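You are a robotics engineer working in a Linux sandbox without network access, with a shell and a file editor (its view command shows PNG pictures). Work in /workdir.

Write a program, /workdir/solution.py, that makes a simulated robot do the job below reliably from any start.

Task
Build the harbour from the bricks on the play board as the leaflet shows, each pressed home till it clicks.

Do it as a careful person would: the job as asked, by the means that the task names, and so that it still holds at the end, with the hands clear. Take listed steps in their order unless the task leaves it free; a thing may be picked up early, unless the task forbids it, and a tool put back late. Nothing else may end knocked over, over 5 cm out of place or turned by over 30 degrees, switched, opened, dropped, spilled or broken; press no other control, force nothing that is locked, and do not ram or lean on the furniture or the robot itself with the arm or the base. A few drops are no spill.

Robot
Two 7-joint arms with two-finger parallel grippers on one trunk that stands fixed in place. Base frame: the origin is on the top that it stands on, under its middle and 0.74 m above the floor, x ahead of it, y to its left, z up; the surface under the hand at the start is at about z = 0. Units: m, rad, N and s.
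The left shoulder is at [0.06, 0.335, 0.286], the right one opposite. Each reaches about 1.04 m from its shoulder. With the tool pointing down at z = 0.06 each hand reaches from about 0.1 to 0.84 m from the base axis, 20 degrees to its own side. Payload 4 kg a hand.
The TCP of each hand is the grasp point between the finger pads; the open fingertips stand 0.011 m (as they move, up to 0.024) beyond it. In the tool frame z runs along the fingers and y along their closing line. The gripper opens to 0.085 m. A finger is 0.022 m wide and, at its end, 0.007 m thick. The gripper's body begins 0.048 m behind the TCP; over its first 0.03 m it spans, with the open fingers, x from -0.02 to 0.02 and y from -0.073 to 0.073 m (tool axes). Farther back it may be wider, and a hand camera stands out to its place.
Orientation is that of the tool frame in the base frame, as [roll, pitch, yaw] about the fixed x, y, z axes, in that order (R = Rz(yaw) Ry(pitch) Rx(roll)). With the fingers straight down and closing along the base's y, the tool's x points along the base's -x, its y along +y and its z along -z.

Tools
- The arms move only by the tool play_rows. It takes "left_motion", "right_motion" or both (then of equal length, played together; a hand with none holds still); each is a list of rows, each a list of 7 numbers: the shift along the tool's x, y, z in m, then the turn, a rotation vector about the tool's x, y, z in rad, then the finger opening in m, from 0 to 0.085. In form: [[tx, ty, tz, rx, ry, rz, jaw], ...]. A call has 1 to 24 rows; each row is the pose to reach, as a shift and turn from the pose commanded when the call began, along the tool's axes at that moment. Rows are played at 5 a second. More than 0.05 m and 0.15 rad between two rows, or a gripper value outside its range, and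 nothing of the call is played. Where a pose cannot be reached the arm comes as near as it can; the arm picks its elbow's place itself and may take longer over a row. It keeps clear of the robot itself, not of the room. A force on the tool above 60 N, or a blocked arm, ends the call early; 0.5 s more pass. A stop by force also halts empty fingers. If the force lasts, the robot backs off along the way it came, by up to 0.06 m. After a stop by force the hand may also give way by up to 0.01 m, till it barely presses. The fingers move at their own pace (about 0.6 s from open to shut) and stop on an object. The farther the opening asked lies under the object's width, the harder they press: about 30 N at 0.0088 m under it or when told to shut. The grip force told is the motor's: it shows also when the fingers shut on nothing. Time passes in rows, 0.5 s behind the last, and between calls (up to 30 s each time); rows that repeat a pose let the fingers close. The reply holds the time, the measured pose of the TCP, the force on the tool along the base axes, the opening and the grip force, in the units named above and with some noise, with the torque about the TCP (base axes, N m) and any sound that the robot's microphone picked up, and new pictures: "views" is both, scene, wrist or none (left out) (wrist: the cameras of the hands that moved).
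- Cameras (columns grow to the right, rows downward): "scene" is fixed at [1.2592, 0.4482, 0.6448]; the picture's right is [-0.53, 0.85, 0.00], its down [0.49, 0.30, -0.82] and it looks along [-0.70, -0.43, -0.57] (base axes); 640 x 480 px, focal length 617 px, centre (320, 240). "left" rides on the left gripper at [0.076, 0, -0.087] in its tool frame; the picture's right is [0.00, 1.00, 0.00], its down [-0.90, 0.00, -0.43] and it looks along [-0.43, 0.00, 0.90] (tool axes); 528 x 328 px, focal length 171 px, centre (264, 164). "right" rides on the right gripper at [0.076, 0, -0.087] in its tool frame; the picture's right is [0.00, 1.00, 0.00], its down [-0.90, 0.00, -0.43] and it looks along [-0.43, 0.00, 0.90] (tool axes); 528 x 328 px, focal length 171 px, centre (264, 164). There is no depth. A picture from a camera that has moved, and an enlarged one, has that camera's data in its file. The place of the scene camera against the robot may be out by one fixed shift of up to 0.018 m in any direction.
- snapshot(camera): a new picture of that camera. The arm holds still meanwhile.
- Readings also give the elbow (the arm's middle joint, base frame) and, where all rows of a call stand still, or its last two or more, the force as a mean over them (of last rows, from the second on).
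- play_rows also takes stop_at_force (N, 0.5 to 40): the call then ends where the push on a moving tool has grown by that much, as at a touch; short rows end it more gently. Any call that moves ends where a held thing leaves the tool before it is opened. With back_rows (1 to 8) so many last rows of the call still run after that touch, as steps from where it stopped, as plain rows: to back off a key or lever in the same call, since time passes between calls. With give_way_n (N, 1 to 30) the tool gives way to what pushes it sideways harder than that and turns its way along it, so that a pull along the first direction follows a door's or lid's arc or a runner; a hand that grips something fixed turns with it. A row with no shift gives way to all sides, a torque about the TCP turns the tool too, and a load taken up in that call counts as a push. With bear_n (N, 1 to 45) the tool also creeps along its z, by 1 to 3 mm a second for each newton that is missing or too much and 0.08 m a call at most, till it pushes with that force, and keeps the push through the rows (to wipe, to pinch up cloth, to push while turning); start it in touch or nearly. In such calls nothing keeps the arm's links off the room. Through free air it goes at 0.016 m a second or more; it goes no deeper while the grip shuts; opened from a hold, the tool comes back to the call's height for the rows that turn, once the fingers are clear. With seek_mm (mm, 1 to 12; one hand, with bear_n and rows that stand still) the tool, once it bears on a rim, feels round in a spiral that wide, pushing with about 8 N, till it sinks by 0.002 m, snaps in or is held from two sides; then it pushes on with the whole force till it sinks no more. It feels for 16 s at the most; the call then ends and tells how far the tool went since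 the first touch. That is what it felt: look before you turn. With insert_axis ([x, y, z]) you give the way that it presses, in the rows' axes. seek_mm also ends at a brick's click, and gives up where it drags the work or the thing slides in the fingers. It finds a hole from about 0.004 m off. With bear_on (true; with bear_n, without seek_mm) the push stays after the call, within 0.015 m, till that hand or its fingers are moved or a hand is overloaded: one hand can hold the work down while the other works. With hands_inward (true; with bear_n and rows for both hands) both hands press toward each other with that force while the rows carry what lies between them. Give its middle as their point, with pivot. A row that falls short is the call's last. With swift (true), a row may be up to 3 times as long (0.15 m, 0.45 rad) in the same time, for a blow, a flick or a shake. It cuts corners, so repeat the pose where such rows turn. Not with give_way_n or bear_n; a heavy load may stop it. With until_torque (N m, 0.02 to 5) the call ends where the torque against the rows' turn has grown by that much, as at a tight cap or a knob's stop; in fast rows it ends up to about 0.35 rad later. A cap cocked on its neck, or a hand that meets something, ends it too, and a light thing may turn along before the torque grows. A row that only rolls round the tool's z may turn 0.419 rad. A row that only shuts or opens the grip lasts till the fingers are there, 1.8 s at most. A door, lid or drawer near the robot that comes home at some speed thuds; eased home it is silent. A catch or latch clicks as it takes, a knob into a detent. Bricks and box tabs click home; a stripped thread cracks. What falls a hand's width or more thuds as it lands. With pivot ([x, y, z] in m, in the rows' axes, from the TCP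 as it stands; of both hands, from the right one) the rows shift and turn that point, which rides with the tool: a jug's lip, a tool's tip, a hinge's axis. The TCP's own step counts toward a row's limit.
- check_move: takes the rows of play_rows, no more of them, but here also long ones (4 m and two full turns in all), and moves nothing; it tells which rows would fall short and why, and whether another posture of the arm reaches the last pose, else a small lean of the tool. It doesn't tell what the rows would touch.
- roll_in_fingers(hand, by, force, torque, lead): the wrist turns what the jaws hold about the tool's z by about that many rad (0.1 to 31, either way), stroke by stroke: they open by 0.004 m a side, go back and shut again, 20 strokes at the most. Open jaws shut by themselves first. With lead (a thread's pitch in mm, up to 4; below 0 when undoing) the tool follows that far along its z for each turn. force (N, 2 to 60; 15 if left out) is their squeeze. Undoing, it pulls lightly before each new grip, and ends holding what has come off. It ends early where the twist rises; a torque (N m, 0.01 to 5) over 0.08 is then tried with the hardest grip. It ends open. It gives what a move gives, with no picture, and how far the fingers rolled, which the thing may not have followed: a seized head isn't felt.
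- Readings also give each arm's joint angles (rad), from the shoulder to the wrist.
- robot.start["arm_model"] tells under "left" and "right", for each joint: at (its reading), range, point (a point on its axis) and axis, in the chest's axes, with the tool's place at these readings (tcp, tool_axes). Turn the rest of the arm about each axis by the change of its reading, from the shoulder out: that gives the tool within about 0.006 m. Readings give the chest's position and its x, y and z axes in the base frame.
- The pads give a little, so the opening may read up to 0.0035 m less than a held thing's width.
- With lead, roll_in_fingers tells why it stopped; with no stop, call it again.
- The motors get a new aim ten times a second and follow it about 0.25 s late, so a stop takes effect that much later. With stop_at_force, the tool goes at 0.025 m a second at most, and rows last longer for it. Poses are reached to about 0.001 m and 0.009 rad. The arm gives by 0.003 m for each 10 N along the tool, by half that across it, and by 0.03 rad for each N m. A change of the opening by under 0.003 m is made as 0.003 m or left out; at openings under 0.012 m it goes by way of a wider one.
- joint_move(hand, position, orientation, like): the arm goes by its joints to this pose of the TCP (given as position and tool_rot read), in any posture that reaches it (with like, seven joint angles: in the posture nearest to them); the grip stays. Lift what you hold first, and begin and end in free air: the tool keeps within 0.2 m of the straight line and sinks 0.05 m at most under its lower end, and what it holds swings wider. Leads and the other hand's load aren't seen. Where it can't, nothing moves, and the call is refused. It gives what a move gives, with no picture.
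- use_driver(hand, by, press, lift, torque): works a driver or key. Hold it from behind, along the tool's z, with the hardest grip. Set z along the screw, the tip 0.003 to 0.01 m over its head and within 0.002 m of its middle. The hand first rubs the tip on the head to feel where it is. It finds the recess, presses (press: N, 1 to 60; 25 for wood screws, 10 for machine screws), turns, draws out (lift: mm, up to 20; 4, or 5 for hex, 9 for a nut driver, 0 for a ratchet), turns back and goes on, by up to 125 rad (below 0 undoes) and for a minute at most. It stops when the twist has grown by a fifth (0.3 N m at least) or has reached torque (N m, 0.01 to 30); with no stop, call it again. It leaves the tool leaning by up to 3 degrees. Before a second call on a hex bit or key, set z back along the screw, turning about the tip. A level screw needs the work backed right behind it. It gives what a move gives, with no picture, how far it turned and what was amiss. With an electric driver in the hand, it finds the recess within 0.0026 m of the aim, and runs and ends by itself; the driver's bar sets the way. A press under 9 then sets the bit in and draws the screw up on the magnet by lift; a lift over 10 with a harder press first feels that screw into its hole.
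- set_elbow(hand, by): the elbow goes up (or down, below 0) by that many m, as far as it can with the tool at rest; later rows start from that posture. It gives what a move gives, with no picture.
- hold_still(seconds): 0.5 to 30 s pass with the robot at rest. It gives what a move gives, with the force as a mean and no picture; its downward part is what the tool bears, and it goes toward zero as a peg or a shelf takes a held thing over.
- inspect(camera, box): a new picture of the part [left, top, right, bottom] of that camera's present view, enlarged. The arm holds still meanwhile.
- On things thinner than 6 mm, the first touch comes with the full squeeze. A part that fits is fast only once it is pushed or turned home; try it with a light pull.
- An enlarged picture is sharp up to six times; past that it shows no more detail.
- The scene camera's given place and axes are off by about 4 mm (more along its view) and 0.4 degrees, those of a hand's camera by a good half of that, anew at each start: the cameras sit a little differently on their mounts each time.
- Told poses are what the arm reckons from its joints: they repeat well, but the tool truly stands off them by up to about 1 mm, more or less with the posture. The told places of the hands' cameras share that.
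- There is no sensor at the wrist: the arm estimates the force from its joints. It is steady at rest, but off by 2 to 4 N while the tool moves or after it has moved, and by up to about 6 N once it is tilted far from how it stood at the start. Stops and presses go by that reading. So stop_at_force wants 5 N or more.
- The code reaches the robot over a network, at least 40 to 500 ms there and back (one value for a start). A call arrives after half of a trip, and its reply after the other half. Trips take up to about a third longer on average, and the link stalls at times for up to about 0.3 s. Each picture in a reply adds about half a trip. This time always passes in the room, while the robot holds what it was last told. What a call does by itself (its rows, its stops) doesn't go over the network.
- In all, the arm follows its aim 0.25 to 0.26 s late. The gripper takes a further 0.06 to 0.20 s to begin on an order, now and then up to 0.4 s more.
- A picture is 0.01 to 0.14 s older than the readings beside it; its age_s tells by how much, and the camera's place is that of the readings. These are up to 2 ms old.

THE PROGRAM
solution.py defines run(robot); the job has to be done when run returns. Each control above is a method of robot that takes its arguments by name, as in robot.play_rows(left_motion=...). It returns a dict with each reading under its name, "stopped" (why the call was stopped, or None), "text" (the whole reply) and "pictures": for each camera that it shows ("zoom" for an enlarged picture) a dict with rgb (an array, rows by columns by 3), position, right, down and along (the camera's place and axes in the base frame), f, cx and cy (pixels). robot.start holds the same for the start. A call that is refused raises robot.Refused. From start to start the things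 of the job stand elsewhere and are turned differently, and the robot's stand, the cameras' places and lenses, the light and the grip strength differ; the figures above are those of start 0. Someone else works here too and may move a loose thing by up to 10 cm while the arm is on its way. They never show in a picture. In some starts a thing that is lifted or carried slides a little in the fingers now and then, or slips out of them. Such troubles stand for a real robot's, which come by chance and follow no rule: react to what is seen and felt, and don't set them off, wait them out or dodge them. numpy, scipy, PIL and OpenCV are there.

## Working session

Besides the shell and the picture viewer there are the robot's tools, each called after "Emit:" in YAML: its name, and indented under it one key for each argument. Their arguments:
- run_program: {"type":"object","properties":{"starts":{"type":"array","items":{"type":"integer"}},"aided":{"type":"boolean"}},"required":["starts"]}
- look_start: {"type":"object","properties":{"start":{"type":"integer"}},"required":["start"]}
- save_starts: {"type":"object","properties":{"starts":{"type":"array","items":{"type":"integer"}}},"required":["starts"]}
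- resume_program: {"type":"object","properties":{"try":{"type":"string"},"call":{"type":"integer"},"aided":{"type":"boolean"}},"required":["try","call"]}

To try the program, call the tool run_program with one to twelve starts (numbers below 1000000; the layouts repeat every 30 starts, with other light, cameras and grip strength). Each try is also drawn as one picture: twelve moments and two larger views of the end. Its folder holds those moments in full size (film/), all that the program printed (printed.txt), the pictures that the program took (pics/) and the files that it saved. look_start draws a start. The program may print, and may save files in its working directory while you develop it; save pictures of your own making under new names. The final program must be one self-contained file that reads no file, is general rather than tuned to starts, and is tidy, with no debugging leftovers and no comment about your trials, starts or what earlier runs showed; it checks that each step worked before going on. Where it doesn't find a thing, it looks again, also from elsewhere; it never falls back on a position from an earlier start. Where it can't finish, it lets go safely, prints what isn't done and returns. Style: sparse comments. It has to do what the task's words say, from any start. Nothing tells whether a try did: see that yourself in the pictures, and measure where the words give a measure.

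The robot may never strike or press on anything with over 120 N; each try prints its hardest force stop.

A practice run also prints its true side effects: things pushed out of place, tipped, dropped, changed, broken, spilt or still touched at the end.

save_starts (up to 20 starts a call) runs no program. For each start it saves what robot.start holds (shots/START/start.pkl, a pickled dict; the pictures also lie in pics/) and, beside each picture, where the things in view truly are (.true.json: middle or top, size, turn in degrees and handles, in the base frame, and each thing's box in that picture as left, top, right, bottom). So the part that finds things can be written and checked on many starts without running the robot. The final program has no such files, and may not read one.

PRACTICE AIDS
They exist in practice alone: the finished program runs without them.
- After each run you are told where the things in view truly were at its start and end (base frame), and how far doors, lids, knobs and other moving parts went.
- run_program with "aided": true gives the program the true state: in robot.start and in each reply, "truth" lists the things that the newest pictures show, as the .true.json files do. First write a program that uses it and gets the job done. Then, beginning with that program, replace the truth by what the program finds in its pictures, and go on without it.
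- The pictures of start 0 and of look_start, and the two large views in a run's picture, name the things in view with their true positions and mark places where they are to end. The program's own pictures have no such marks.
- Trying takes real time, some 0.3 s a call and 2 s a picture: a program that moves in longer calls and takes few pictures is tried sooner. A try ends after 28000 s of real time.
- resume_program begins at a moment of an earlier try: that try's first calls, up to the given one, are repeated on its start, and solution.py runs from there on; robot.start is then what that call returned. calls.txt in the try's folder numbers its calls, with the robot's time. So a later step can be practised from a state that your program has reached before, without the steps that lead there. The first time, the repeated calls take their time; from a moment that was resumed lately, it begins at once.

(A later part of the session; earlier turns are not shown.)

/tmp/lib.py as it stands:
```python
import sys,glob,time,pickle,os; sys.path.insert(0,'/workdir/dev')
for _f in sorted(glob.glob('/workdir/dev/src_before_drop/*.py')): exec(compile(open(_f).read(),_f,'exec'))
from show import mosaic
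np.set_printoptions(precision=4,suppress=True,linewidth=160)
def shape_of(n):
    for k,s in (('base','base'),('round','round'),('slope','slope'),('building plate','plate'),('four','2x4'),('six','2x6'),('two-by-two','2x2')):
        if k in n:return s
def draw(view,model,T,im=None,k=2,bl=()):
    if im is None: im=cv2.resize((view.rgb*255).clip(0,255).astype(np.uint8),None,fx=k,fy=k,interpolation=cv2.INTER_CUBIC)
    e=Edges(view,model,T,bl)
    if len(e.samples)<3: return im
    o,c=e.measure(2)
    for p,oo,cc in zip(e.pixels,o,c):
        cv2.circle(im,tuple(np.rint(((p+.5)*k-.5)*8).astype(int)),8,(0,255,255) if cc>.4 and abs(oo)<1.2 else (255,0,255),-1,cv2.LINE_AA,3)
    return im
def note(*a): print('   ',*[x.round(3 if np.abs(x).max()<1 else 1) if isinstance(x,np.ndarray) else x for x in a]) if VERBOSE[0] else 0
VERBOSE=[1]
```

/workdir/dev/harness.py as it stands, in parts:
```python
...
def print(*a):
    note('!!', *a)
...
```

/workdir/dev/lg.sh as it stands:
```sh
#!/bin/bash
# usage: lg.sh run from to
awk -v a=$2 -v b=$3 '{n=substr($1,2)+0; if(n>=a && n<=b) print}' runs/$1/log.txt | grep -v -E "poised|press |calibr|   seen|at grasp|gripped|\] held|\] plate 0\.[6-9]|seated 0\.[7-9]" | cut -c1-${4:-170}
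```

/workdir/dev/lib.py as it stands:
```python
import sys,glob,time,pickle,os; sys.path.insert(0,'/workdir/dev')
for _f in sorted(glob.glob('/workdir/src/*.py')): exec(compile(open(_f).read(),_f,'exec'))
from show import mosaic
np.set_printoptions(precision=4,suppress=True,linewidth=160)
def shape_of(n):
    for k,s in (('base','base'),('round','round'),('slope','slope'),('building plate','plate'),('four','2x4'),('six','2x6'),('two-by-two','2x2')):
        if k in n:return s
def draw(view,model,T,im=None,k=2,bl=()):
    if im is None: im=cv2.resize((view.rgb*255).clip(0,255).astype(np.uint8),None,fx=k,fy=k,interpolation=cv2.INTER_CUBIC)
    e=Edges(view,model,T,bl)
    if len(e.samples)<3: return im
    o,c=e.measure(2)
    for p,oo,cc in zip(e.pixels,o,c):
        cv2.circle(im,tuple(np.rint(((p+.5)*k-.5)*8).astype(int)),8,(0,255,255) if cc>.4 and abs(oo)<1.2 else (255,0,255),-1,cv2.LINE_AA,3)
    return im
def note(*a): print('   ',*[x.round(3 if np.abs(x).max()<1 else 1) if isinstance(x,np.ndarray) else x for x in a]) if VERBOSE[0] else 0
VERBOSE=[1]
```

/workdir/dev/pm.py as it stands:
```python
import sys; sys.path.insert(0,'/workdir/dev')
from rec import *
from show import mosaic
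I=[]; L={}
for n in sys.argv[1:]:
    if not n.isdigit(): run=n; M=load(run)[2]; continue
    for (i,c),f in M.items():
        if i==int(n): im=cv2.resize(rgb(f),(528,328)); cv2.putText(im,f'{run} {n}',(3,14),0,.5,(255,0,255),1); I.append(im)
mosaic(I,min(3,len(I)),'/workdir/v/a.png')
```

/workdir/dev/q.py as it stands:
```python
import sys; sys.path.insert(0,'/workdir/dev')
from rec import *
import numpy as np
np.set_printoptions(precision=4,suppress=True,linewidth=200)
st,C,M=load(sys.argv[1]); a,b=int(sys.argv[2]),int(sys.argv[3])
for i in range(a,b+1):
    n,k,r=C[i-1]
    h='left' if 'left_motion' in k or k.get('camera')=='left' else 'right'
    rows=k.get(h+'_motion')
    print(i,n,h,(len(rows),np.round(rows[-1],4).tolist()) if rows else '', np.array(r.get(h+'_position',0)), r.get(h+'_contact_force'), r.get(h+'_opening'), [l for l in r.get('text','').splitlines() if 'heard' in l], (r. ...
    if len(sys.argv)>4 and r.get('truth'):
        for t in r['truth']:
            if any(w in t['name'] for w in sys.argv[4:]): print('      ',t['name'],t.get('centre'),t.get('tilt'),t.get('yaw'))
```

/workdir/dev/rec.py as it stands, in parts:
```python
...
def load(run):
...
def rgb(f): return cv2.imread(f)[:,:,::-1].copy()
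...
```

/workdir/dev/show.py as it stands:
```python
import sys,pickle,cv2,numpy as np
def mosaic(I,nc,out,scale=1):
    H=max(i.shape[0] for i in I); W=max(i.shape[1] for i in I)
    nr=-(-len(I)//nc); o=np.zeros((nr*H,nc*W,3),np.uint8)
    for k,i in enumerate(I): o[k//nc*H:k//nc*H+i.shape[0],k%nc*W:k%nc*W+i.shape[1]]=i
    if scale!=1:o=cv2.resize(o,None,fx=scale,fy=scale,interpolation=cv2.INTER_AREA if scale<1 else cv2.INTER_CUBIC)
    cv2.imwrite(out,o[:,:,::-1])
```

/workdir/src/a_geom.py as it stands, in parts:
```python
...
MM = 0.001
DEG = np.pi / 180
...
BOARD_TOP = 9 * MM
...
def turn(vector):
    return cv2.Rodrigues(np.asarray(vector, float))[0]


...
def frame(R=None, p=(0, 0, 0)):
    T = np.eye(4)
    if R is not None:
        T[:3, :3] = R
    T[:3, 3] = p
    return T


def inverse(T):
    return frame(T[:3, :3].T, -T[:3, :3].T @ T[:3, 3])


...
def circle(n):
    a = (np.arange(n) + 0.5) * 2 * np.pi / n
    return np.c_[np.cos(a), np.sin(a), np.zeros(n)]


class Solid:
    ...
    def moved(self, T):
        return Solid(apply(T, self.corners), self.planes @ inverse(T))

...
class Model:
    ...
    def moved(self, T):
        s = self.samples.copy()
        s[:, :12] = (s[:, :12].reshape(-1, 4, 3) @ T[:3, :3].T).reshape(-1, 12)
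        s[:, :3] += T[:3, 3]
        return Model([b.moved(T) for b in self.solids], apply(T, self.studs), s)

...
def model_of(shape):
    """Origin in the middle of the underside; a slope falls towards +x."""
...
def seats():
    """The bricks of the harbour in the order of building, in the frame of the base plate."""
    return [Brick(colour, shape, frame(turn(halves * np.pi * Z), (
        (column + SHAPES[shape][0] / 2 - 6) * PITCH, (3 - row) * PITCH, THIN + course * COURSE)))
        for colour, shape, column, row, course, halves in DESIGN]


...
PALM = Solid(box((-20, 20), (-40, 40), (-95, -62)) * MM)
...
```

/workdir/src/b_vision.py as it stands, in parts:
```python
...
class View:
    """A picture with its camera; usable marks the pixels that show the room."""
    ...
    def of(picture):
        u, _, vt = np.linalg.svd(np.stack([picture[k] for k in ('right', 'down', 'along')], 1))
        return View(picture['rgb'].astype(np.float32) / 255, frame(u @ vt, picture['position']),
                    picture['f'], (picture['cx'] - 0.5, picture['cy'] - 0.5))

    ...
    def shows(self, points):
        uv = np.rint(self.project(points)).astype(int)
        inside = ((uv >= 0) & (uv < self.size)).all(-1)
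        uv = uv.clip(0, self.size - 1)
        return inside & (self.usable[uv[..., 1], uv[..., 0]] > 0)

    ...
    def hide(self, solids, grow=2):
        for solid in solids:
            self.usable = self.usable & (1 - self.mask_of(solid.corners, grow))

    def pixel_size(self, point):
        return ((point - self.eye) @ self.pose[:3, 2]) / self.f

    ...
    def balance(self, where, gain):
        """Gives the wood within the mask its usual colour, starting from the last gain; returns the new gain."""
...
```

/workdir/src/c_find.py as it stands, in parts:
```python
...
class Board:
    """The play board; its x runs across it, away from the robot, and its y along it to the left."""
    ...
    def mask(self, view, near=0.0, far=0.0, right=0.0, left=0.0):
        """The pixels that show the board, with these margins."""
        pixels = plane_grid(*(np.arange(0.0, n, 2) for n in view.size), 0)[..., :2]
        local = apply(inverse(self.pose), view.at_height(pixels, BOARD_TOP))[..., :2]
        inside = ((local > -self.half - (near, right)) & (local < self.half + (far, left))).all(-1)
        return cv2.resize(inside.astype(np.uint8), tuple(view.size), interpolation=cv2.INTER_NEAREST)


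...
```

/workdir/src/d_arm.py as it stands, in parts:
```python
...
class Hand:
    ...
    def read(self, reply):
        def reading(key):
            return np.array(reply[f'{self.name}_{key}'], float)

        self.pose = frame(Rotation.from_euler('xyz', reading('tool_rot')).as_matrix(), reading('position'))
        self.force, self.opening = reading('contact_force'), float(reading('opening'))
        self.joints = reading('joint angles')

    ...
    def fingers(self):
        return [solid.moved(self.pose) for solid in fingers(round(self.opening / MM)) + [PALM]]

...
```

```bash
cd /workdir; for s in 18 19 21 22 23 25 28 29; do echo "== $s: $(grep -E "DROPPED|=== built" runs/015_start$s/log.txt | sed -E 's/^\[([0-9]+) [0-9]+\] === built ([0-9]+).*/b\2@\1/; s/^\[([0-9]+) [0-9]+\] DROPPED (\w+ \w+).*/DROP(\2)@\1/' | tr '\n' ' ')"; done
```

```text
== 18: b1@62 b2@84 b3@131 b4@157 b5@179 b6@201 DROP(red 2x4)@212 b7@241 b8@262 b9@283 b10@313 b11@335 DROP(black slope)@349 
== 19: DROP(grey 2x4)@48 b1@81 b2@104 b3@728 b4@753 b5@776 b6@796 DROP(red 2x4)@810 b7@865 b8@886 DROP(green slope)@898 b9@929 DROP(green slope)@942 
== 21: b1@65 b2@88 b3@122 b4@145 DROP(yellow 2x4)@157 b5@188 DROP(white round)@199 b6@232 b7@254 b8@278 DROP(green slope)@298 b9@354 b10@376 DROP(black slope)@387 b11@417 b12@438 DROP(white round)@477 b13@508 b14@556 b15@577 b16@615 b17@638 b18@661 b19@684 b20@706 
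== 22: b1@63 DROP(grey 2x4)@75 b2@107 b3@130 b4@153 b5@174 b6@203 b7@242 b8@262 DROP(green slope)@274 b9@307 
== 23: b1@74 b2@100 DROP(grey 2x4)@111 b3@143 DROP(red 2x4)@157 b4@195 DROP(yellow 2x4)@207 b5@264 b6@287 b7@369 DROP(red round)@380 b8@412 DROP(green slope)@424 b9@474 DROP(green slope)@815 b10@1046 b11@1068 b12@1091 b13@1112 DROP(yellow 2x2)@1124 b14@1206 b15@1226 b16@1250 DROP(green round)@1266 b17@1299 b18@1321 DROP(white slope)@1334 b19@1385 DROP(black round)@1415 b20@2174 
== 25: b1@59 b2@83 b3@105 DROP(red 2x4)@117 b4@150 b5@181 b6@202 b7@238 DROP(red round)@252 b8@308 DROP(green slope)@320 b9@351 
== 28: b1@58 b2@89 DROP(grey 2x4)@123 b3@165 b4@188 DROP(yellow 2x4)@210 b5@245 b6@266 DROP(red 2x4)@281 b7@314 DROP(red round)@328 
== 29: DROP(grey 2x4)@52 b1@93 b2@115 b3@162 b4@184 b5@205 b6@227 b7@248 DROP(red round)@269 
```

```bash
cd /workdir && echo 22; dev/lg.sh 015_start22 307 380 190 | head -24; echo 25; dev/lg.sh 015_start25 351 470 190 | head -22; echo 18; dev/lg.sh 015_start18 349 400 190| head -14; echo 28; dev/lg.sh 015_start28 328 400 190| head; echo 29; dev/lg.sh 015_start29 269 420 190| head -24
```

```text
22
[307 458] === built 9 green slope 9
[317 469] found ['white round [ 0.633 -0.344  0.019] t0 s0.88']
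[331 501] review 0.77 [ 0.99  -0.925  0.21 ] [-0.8 -1.1 -0.5]
[331 501] covered 4
[336 514] found ['green round [ 0.572 -0.057  0.06 ] t81 s0.81']
[353 550] review 0.78 [-0.462  0.562 -0.04 ] [ 0.462 -0.562 -0.486]
[353 550] covered 4
[355 550] doubt green round [ 0.572 -0.058  0.059] 0.6 green 0.97
[355 550] found ['green slope [ 0.578 -0.062  0.048] t32 s0.62']
[355 550] plan left green slope [ 0.578 -0.062  0.048] cost 17.0 lean 20 hold 26 [11.6  0.  33.5]
[358 567] doubt green slope [ 0.578 -0.062  0.048] 0.27 green 0.81
[366 580] found ['green round [ 0.572 -0.06   0.056] t84 s0.64']
[369 586] doubt green round [ 0.572 -0.06   0.057] 0.4 green 1.0
25
[351 514] === built 9 green slope 9
[351 514] plan right green slope [ 0.505 -0.15   0.024] cost 36.2 lean 16 hold 74 [ 0.  18.7 14.9]
[356 522] close green slope 0.88 1.0 [-0.334 -0.212 -0.194] t91
[365 540] elbow right [ 1.2  1.   1.   1.8 -0.2  0.5 -1.3] [ 0.8  0.8  0.4  1.8  0.8  0.6 -2.1]
[370 547] set down green slope [ 0.588 -0.246  0.019] [-2.8  1.3 -0.8]
[372 550] plan right green slope [ 0.588 -0.246  0.019] cost 1.1 lean 0 hold 0 [ 0.   0.  29.1]
[377 557] doubt green slope [ 0.588 -0.246  0.019] 0.92 green 0.42
[377 557] found ['green slope [ 0.577 -0.246  0.017] t18 s0.63']
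[378 557] plan left green slope [ 0.577 -0.246  0.017] cost 2.5 lean 18 hold 0 [ 0.   0.  31.3]
[381 565] doubt green slope [ 0.577 -0.247  0.016] 0.46 green 0.72
[381 565] found ['green slope [ 0.587 -0.247  0.019] t0 s0.90']
[403 602] review 0.82 [-0.15   0.061 -0.495] [ 0.148 -0.061 -0.256]
[403 602] covered 0
[423 644] review 0.81 [-0.091 -0.436  0.404] [ 0.089  0.437 -0.66 ]
[423 644] covered 0
[428 651] doubt green slope [ 0.587 -0.246  0.019] 0.86 green 0.44
[428 651] found ['green round [ 0.577 -0.246  0.024] t87 s0.60']
[434 656] doubt green round [ 0.578 -0.246  0.025] 0.55 green 0.73
[434 656] found ['green slope [ 0.588 -0.246  0.019] t0 s0.88']
[452 678] review 0.82 [-0.888  0.272 -0.061] [-1.  -1.1 -0.6]
[452 678] covered 0
18
[349 543] DROPPED black slope [ 0.559 -0.048  0.163] 0.0
[349 543] !! dropped on purpose; trying again
[356 551] review 0.69 [0.857 0.179 0.298] [-0.857 -0.182 -0.325]
[356 551] covered 3
[379 607] review 0.6 [ 0.176 -0.705  0.458] [-0.1 -1.3 -0.8]
[379 607] covered 2
28
[328 516] DROPPED red round [0.51  0.014 0.131] 0.0
[328 516] !! dropped on purpose; trying again
[334 522] review 0.77 [-1.9  0.3  1.9] [-0.1 -0.2 -1.1]
[334 522] covered 2
[360 588] review 0.72 [-0.479 -0.558 -0.046] [ 0.5  0.6 -1. ]
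[360 588] covered 2
[384 653] review 0.76 [-0.781  0.009 -0.253] [ 0.785 -0.012 -0.757]
[384 653] covered 2
29
[269 364] DROPPED red round [ 0.368 -0.11   0.156] 0.0
[269 364] !! dropped on purpose; trying again
[275 371] review 0.8 [ 1.3  0.3 -0.3] [ 0.645  0.224 -0.32 ]
[275 371] covered 4
[277 371] found ['red round [ 0.408 -0.086  0.037] t109 s0.58']
[277 371] plan left red round [ 0.408 -0.086  0.037] cost 19.0 lean 56 hold 53 [-18.4   0.5  29.3]
[281 383] doubt red round [ 0.406 -0.089  0.036] 0.22 red 0.69
[282 383] gone green slope [ 0.437 -0.444  0.014]
[287 389] found ['red round [ 0.41  -0.084  0.037] t102 s0.60']
[287 389] plan right red round [ 0.41  -0.084  0.037] cost 16.8 lean 46 hold 56 [-11.8 -12.8  26.8]
[289 396] short right [-5.9 -5.1 12.8] 15 [ 0.7  1.2  0.1  0.6 -0.   2.1  0.1] [0.7 2.3 0.1]
[290 397] short right [-6.  -5.2 11.7] 14 [ 0.7  1.2  0.1  0.6 -0.   2.   0.1] [0.7 2.3 0.1]
[292 402] unwound right [-0.1 -0.2  0.1  1.9  0.   1.5 -0. ] 1.0290648817122976
[292 402] !! the right hand fell short; trying again
[292 402] plan right red round [ 0.41  -0.084  0.037] cost 16.8 lean 46 hold 56 [-11.8 -12.8  26.8]
[295 409] short right [-10.6 -18.8  12.2] 25 [ 0.7  1.2  0.1  0.6 -0.   2.   0.1] [0.7 2.3 0.1]
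[296 410] short right [ -9.5 -17.4  12. ] 23 [ 0.7  1.2  0.2  0.6 -0.1  2.1  0.1] [0.7 2.3 0.1]
[298 415] unwound right [-0.1 -0.2  0.1  1.9  0.   1.5 -0. ] 0.43382830435969
[298 415] !! the right hand fell short; trying again
[298 415] plan right red round [ 0.41  -0.084  0.037] cost 16.8 lean 46 hold 56 [-11.8 -12.8  26.8]
[301 422] short right [ -9.5 -14.7   9.3] 20 [ 0.6  1.2 -0.1  0.6  0.1  2.1  0.1] [0.7 2.3 0.1]
[302 422] short right [ -9.6 -14.9   8.5] 20 [0.7 1.2 0.1 0.6 0.  2.1 0.1] [0.7 2.3 0.1]
[304 428] unwound right [-0.1 -0.2  0.1  1.9  0.   1.5 -0. ] 0.6623496461727629
[304 428] !! the right hand fell short; trying again
```

```bash
cd /workdir && export OMP_NUM_THREADS=1; python3 dev/pm.py 015_start22 331 333 355 015_start25 377 015_start18 356 358 015_start28 334 336 015_start29 277; python3 dev/q.py 015_start22 270 308 "green two" | grep -v "^      " | head -0; dev/lg.sh 015_start22 262 307 150; grep "   seen" runs/015_start18/log.txt | tail -4 | cut -c1-120; grep "   seen" runs/015_start28/log.txt | tail -4 | cut -c1-120
```

```text
[262 393] === built 8 red round 8
[262 393] plan right green slope [ 0.716 -0.167  0.019] cost 1.1 lean 0 hold 0 [ 0.   0.  29.1]
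[266 398] close green slope 0.9 1.0 [ 0.086 -0.264  0.   ] t0
[274 411] DROPPED green slope [ 0.642 -0.065  0.136] 0.0
[274 411] !! dropped on purpose; trying again
[281 419] review 0.76 [-0.316  0.211 -0.268] [-1.7 -0.4 -0.2]
[281 419] covered 4
[283 419] found ['green slope [ 0.564 -0.059  0.052] t118 s0.76']
[283 419] plan right green slope [ 0.564 -0.059  0.052] cost 20.6 lean 25 hold 93 [-20.5  -4.3   8.5]
[285 425] doubt green slope [ 0.564 -0.058  0.053] 0.41 green 0.26
[286 425] plan right green slope [ 0.647 -0.261  0.019] cost 1.4 lean 0 hold 0 [ 0.   0.  29.1]
[290 433] close green slope 0.91 1.0 [0.011 0.473 0.   ] t0
[307 458] === built 9 green slope 9
[457 819]    seen green slope t135 s0.46 h0.00 f0.59 p0.00 [0.192 0.147 0.011]
[462 840]    seen black slope t141 s0.47 h0.00 f0.85 p0.27 [ 0.587 -0.065  0.088]
[462 840]    seen black slope t132 s0.49 h0.00 f0.87 p0.34 [ 0.579 -0.121  0.031]
[468 856]    seen black round t96 s0.61 h0.00 f0.99 p0.16 [ 0.58  -0.052  0.088]
[446 839]    seen red plate t27 s0.47 h0.00 f0.94 p0.34 [0.11  0.124 0.001]
[448 839]    seen red plate t27 s0.47 h0.00 f0.88 p0.31 [0.11  0.124 0.001]
[461 912]    seen red 2x4 t85 s0.51 h0.00 f0.62 p0.00 [0.221 0.155 0.009]
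[471 931]    seen red round t93 s0.56 h0.00 f1.00 p0.29 [0.495 0.042 0.036]
```

View /workdir/v/a.png

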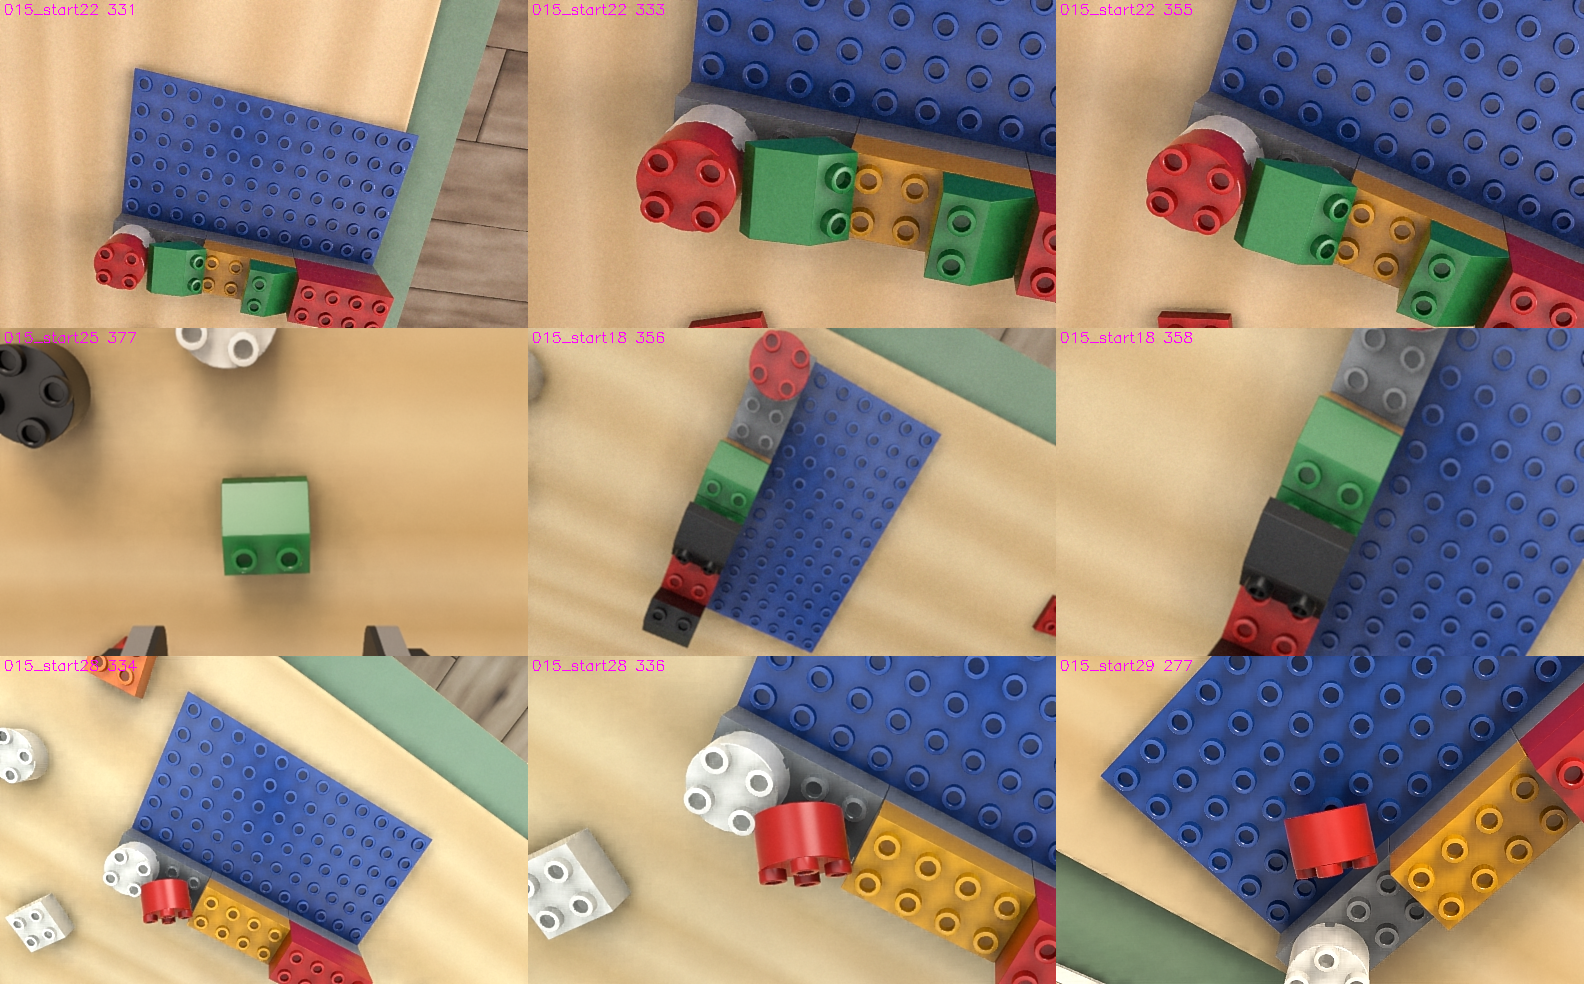

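```bash
cd /workdir && f() { dev/lg.sh $1 $2 $3 ${5:-150} | grep -v -E "review|covered|unwound" | head -$4; }; echo 19; f 015_start19 104 728 30; echo ...; f 015_start19 942 1000 10;  echo 23; f 015_start23 474 815 16; echo ...; f 015_start23 1415 2174 22
```

```text
19
[104 136] === built 2 grey 2x4 2
[104 136] plan right grey 2x4 [ 0.524 -0.221  0.02 ] cost 1.9 lean 31 hold 0 [ 0.   0.  31.3]
[112 147] close grey 2x4 0.29 0.81 [ 1.7  0.7 -0.4] t31
[118 154] found ['grey 2x4 [ 0.524 -0.221  0.02 ] t31 s0.58']
[118 154] plan right grey 2x4 [ 0.524 -0.221  0.02 ] cost 1.8 lean 31 hold 0 [ 0.   0.  31.3]
[125 167] close grey 2x4 0.31 0.87 [-0.2 -1.8 -0.1] t27
[131 174] found ['grey 2x4 [ 0.524 -0.221  0.02 ] t31 s0.57']
[137 182] doubt grey 2x4 [ 0.523 -0.22   0.02 ] 0.18 grey 0.83
[137 182] found ['grey 2x4 [ 0.527 -0.218  0.034] t34 s0.89']
[242 428] doubt grey 2x4 [ 0.526 -0.216  0.036] 0.66 grey 0.85
[242 428] found ['grey 2x4 [ 0.526 -0.216  0.036] t34 s0.66']
[247 445] plan right grey 2x4 [ 0.526 -0.216  0.036] cost 2.0 lean 34 hold 0 [ 0.   0.  31.3]
[255 459] close grey 2x4 0.42 0.85 [ 3.9 -0.9 -0.4] t37
[261 466] found ['grey 2x4 [ 0.524 -0.221  0.02 ] t31 s0.58']
[261 466] plan right grey 2x4 [ 0.524 -0.221  0.02 ] cost 1.8 lean 31 hold 0 [ 0.   0.  31.3]
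[266 477] doubt grey 2x4 [ 0.524 -0.221  0.019] 0.32 grey 0.86
[276 484] found ['grey 2x4 [ 0.524 -0.221  0.02 ] t31 s0.59']
[282 491] doubt grey 2x4 [ 0.523 -0.221  0.02 ] 0.15 grey 0.83
[282 491] found ['grey 2x4 [ 0.527 -0.218  0.035] t34 s0.91']
[389 733] found ['black round [ 0.535 -0.203  0.017] t42 s0.79']
[394 749] plan right grey 2x4 [ 0.525 -0.217  0.037] cost 2.0 lean 34 hold 0 [ 0.   0.  31.3]
[403 764] close grey 2x4 0.26 0.86 [-2.5 -0.4 -0.7] t34
[409 771] doubt black round [ 0.535 -0.203  0.018] 0.16 white 0.82
[409 771] found ['grey 2x4 [ 0.526 -0.219  0.032] t34 s0.85']
[409 771] plan right grey 2x4 [ 0.526 -0.219  0.032] cost 1.9 lean 34 hold 0 [ 0.   0.  31.3]
[416 782] close grey 2x4 0.43 0.87 [-0.5 -3.3  0. ] t29
[422 789] found ['grey 2x4 [ 0.524 -0.221  0.019] t31 s0.57']
[428 797] doubt grey 2x4 [ 0.523 -0.22   0.019] 0.14 grey 0.86
[428 797] found ['grey 2x4 [ 0.527 -0.218  0.035] t34 s0.90']
[483 886] short right [-0.4 -2.6 -3.1] 4 [ 0.  -0.2  0.   1.9 -0.   1.5  0. ] [0.4 1.5 0. ]
...
[942 1707] SOUND heard: thud, thud
[942 1707] DROPPED green slope [ 0.538 -0.082  0.139] 0.0
[942 1707] !! dropped on purpose; trying again
23
[474 750] === built 9 green slope 9
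[474 750] plan right green slope [ 0.534 -0.135  0.016] cost 29.4 lean 47 hold 93 [-22.3  -4.8  -0.8]
[477 756] elbow right [-0.   1.4 -0.7  0.3  0.2  2.  -0.6] [-0.   1.4 -0.7  0.3  0.2  2.  -0.6]
[480 759] elbow right [-0.   1.4 -0.7  0.5  0.2  2.  -0.6] [ 0.   1.4 -0.3  0.5 -0.2  2.  -0.5]
[481 759] close green slope 0.84 1.0 [0.782 0.152 0.499] t139
[491 776] stopped right stopped in row 4 (right hand): the force on the tool changed by as much as was asked; the commanded pose now lies on the row's
[491 776] set down green slope [ 0.631 -0.127  0.018] [ 0.5 -1.   1.8]
[493 779] plan right green slope [ 0.631 -0.127  0.018] cost 15.0 lean 46 hold 97 [-20.9   0.    2.4]
[496 782] doubt green slope [ 0.632 -0.126  0.018] 0.29 green 0.84
[496 782] found ['green slope [ 0.632 -0.117  0.016] t22 s0.76']
[497 782] plan left green slope [ 0.632 -0.117  0.016] cost 1.9 lean 22 hold 0 [ 0.   0.  31.3]
[502 796] doubt green slope [ 0.632 -0.117  0.016] 0.25 green 0.58
[502 796] found ['green slope [ 0.637 -0.129  0.016] t27 s0.55']
[617 1079] plan right green slope [ 0.637 -0.129  0.016] cost 3.0 lean 27 hold 0 [ 4.5  0.  33.7]
[620 1089] elbow right [-0.3  0.5 -0.6  1.5  0.2  1.4 -0.9] [-0.2  0.5 -0.5  1.5  0.1  1.4 -0.9]
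[623 1092] doubt green slope [ 0.638 -0.129  0.017] 0.31 green 0.74
...
[1415 2626] DROPPED black round [ 0.584 -0.155  0.141] 0.0
[1415 2626] !! dropped on purpose; trying again
[1420 2634] elbow right [ 1.7  0.5  2.   2.   2.5 -1.1 -2.6] [ 1.8  0.3  1.9  2.   2.8 -1.  -2.9]
[1422 2638] elbow right [ 1.8  0.5  2.4  1.9  2.8 -1.6 -2.5] [ 2.2  0.3  2.6  1.9  3.  -1.5 -2.8]
[1423 2638] REFUSED it found no way there; nothing moved
[1424 2640] elbow right [ 2.2  0.3  2.6  1.9  3.  -1.5 -2.8] [ 2.5  0.2  2.8  1.9  3.  -1.5 -2.9]
[1430 2651] REFUSED it found no way there; nothing moved
[1431 2654] elbow right [ 1.7  0.5  2.4  1.9  2.8 -1.6 -2.4] [ 2.5  0.3  2.8  1.9  3.  -1.5 -2.9]
[1435 2661] REFUSED it found no way there; nothing moved
[1436 2664] elbow right [ 1.7  0.5  2.4  1.9  2.8 -1.6 -2.4] [ 2.4  0.3  2.7  1.9  3.  -1.5 -2.8]
[1440 2671] REFUSED it found no way there; nothing moved
[1441 2673] elbow right [ 1.7  0.5  2.4  1.9  2.8 -1.6 -2.4] [ 2.2  0.3  2.5  1.9  3.  -1.5 -2.7]
[1445 2681] REFUSED it found no way there; nothing moved
[1446 2684] elbow right [ 1.7  0.5  2.4  1.9  2.8 -1.6 -2.4] [ 2.4  0.3  2.7  1.9  3.  -1.5 -2.8]
[1451 2692] REFUSED it found no way there; nothing moved
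[1452 2694] elbow right [ 1.7  0.5  2.4  1.9  2.8 -1.6 -2.4] [ 2.2  0.3  2.6  1.9  3.  -1.5 -2.8]
[1455 2698] REFUSED it found no way there; nothing moved
[1456 2700] elbow right [ 2.2  0.3  2.6  1.9  3.  -1.5 -2.8] [ 2.5  0.2  2.8  1.9  3.1 -1.5 -2.9]
[1460 2706] REFUSED it found no way there; nothing moved
[1461 2707] elbow right [ 2.5  0.2  2.8  1.9  3.1 -1.5 -2.9] [ 2.5  0.2  2.8  1.9  3.1 -1.5 -2.9]
[1468 2724] REFUSED it found no way there; nothing moved
[1469 2727] elbow right [ 1.8  0.4  2.4  1.9  2.8 -1.6 -2.5] [ 2.4  0.3  2.7  1.9  3.  -1.5 -2.8]
```

```bash
cd /workdir && export OMP_NUM_THREADS=1; cp -r src dev/src_015; cat > dev/mk_odd.py <<'E'
# collects pictures of oddly lying bricks from the drop runs
from lib import *
from rec import load,rgb
import re
L=pickle.load(open('dev/layouts.pkl','rb')); cases=[]
for run in sorted(glob.glob('runs/01[45]_start*')):
    st,C,M=load(run); k=int(run.split('start')[1]); log=open(run+'/log.txt').read()
    board=Board(np.eye(3)); board.pose,board.half=L[k%30]['board']
    cor={}
    for m in re.finditer(r'calibrated (\w+) \S+ \[(.*?)\] \[(.*?)\]',log): cor[m[1]]=frame(turn(np.array(m[3].split(),float)*MM),np.array(m[2].split(),float)*MM)
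    B=[(int(a),int(b)) for a,b in re.findall(r'\[(\d+) \d+\] === built (\d+)',log)]
    P={};O={};groups={};gain={'left':np.ones(3),'right':np.ones(3)}
    for i,(n,kw,r) in enumerate(C,1):
        for h in gain:
            if h+'_position' in r: P[h]=frame(Rotation.from_euler('xyz',r[h+'_tool_rot']).as_matrix(),r[h+'_position']); O[h]=r[h+'_opening']
        if n!='inspect' or i<40 or not r.get('truth'): continue
        h=kw['camera']; T=P[h]; pic=r['pictures']['zoom']; nb=max([b for a,b in B if a<i],default=0)
        tr=r['truth']; pl=[t for t in tr if 'base' in t['name']]
        if pl: plate=pl[0]
        v=View.of({**pic,'rgb':np.zeros((328,528,3),np.uint8)})
        for t in tr:
            if 'base' in t['name'] or not shape_of(t['name']): continue
            c=np.array(t['centre']); shape=shape_of(t['name']); col=t['name'].split()[0]
            if plate['tilt']>2: continue
            ways=[frame(turn((plate['yaw']+a)*DEG*Z),(*plate['centre'][:2],BOARD_TOP)) for a in (0,180)]
            tc=[np.array(u['centre']) for u in tr]
            PT=min(ways,key=lambda W:sum(min(np.linalg.norm(s.moved(W).centre-u) for u in tc) for s in seats()[:max(nb,1)]))
            standing=[s.moved(PT) for s in seats()[:nb]]
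            if any(np.linalg.norm(s.centre+2*MM*Z-c)<4*MM for s in [s.moved(PT) for s in seats()[:nb+1]]): continue
            if t['tilt']<28 and c[2]<0.024 or c[2]<0 or np.linalg.norm(c-T[:3,3])<0.036: continue
            if not 0.15*MM<v.pixel_size(c)<0.62*MM or not v.shows(c+(model_of(shape).radius+.004)*circle(8)).all(): continue
            key=(t['name'],tuple((c/.006).round()),round(t['tilt']/10)); G=groups.setdefault(key,[])
            if len(G)>=4 or any(np.linalg.norm(v.eye-e)<.04 for e in G): continue
            G.append(v.eye)
            w=View.of({**pic,'rgb':rgb(M[i,'zoom'])}); w=View(w.rgb,T@cor[h]@inverse(T)@w.pose,w.f,w.centre)
            w.hide([s.moved(T) for s in fingers(round(O[h]/MM))+[PALM]])
            gain[h]=w.balance(board.mask(w),gain[h])
            loose=[]
            for u in tr:
                if u is t or 'base' in u['name'] or u['tilt']>3 or u['centre'][2]>.023 or not shape_of(u['name']): continue
                loose.append((u['name'].split()[0],shape_of(u['name']),frame(turn(u['yaw']*DEG*Z),(*u['centre'][:2],BOARD_TOP))))
            cases.append(dict(tag=f'{run[5:8]}_{k}#{i}',rgb=w.rgb.astype(np.float16),pose=w.pose,f=w.f,c=w.centre,usable=w.usable,board=(board.pose,board.half),plate=PT,nb=nb,loose=loose,truth=t,kind=(col,shape)))
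    print(run,len(cases),flush=True)
pickle.dump(cases,open('dev/odd.pkl','wb'))
E
python3 dev/mk_odd.py | tail -15 | tr '\n' ' '; ls -la dev/odd.pkl
```

```text
Traceback (most recent call last):
  File "/workdir/dev/mk_odd.py", line 8, in <module>
    board=Board(np.eye(3)); board.pose,board.half=L[k%30]['board']
                                                  ~^^^^^^
KeyError: 10
ls: cannot access 'dev/odd.pkl': No such file or directory
```

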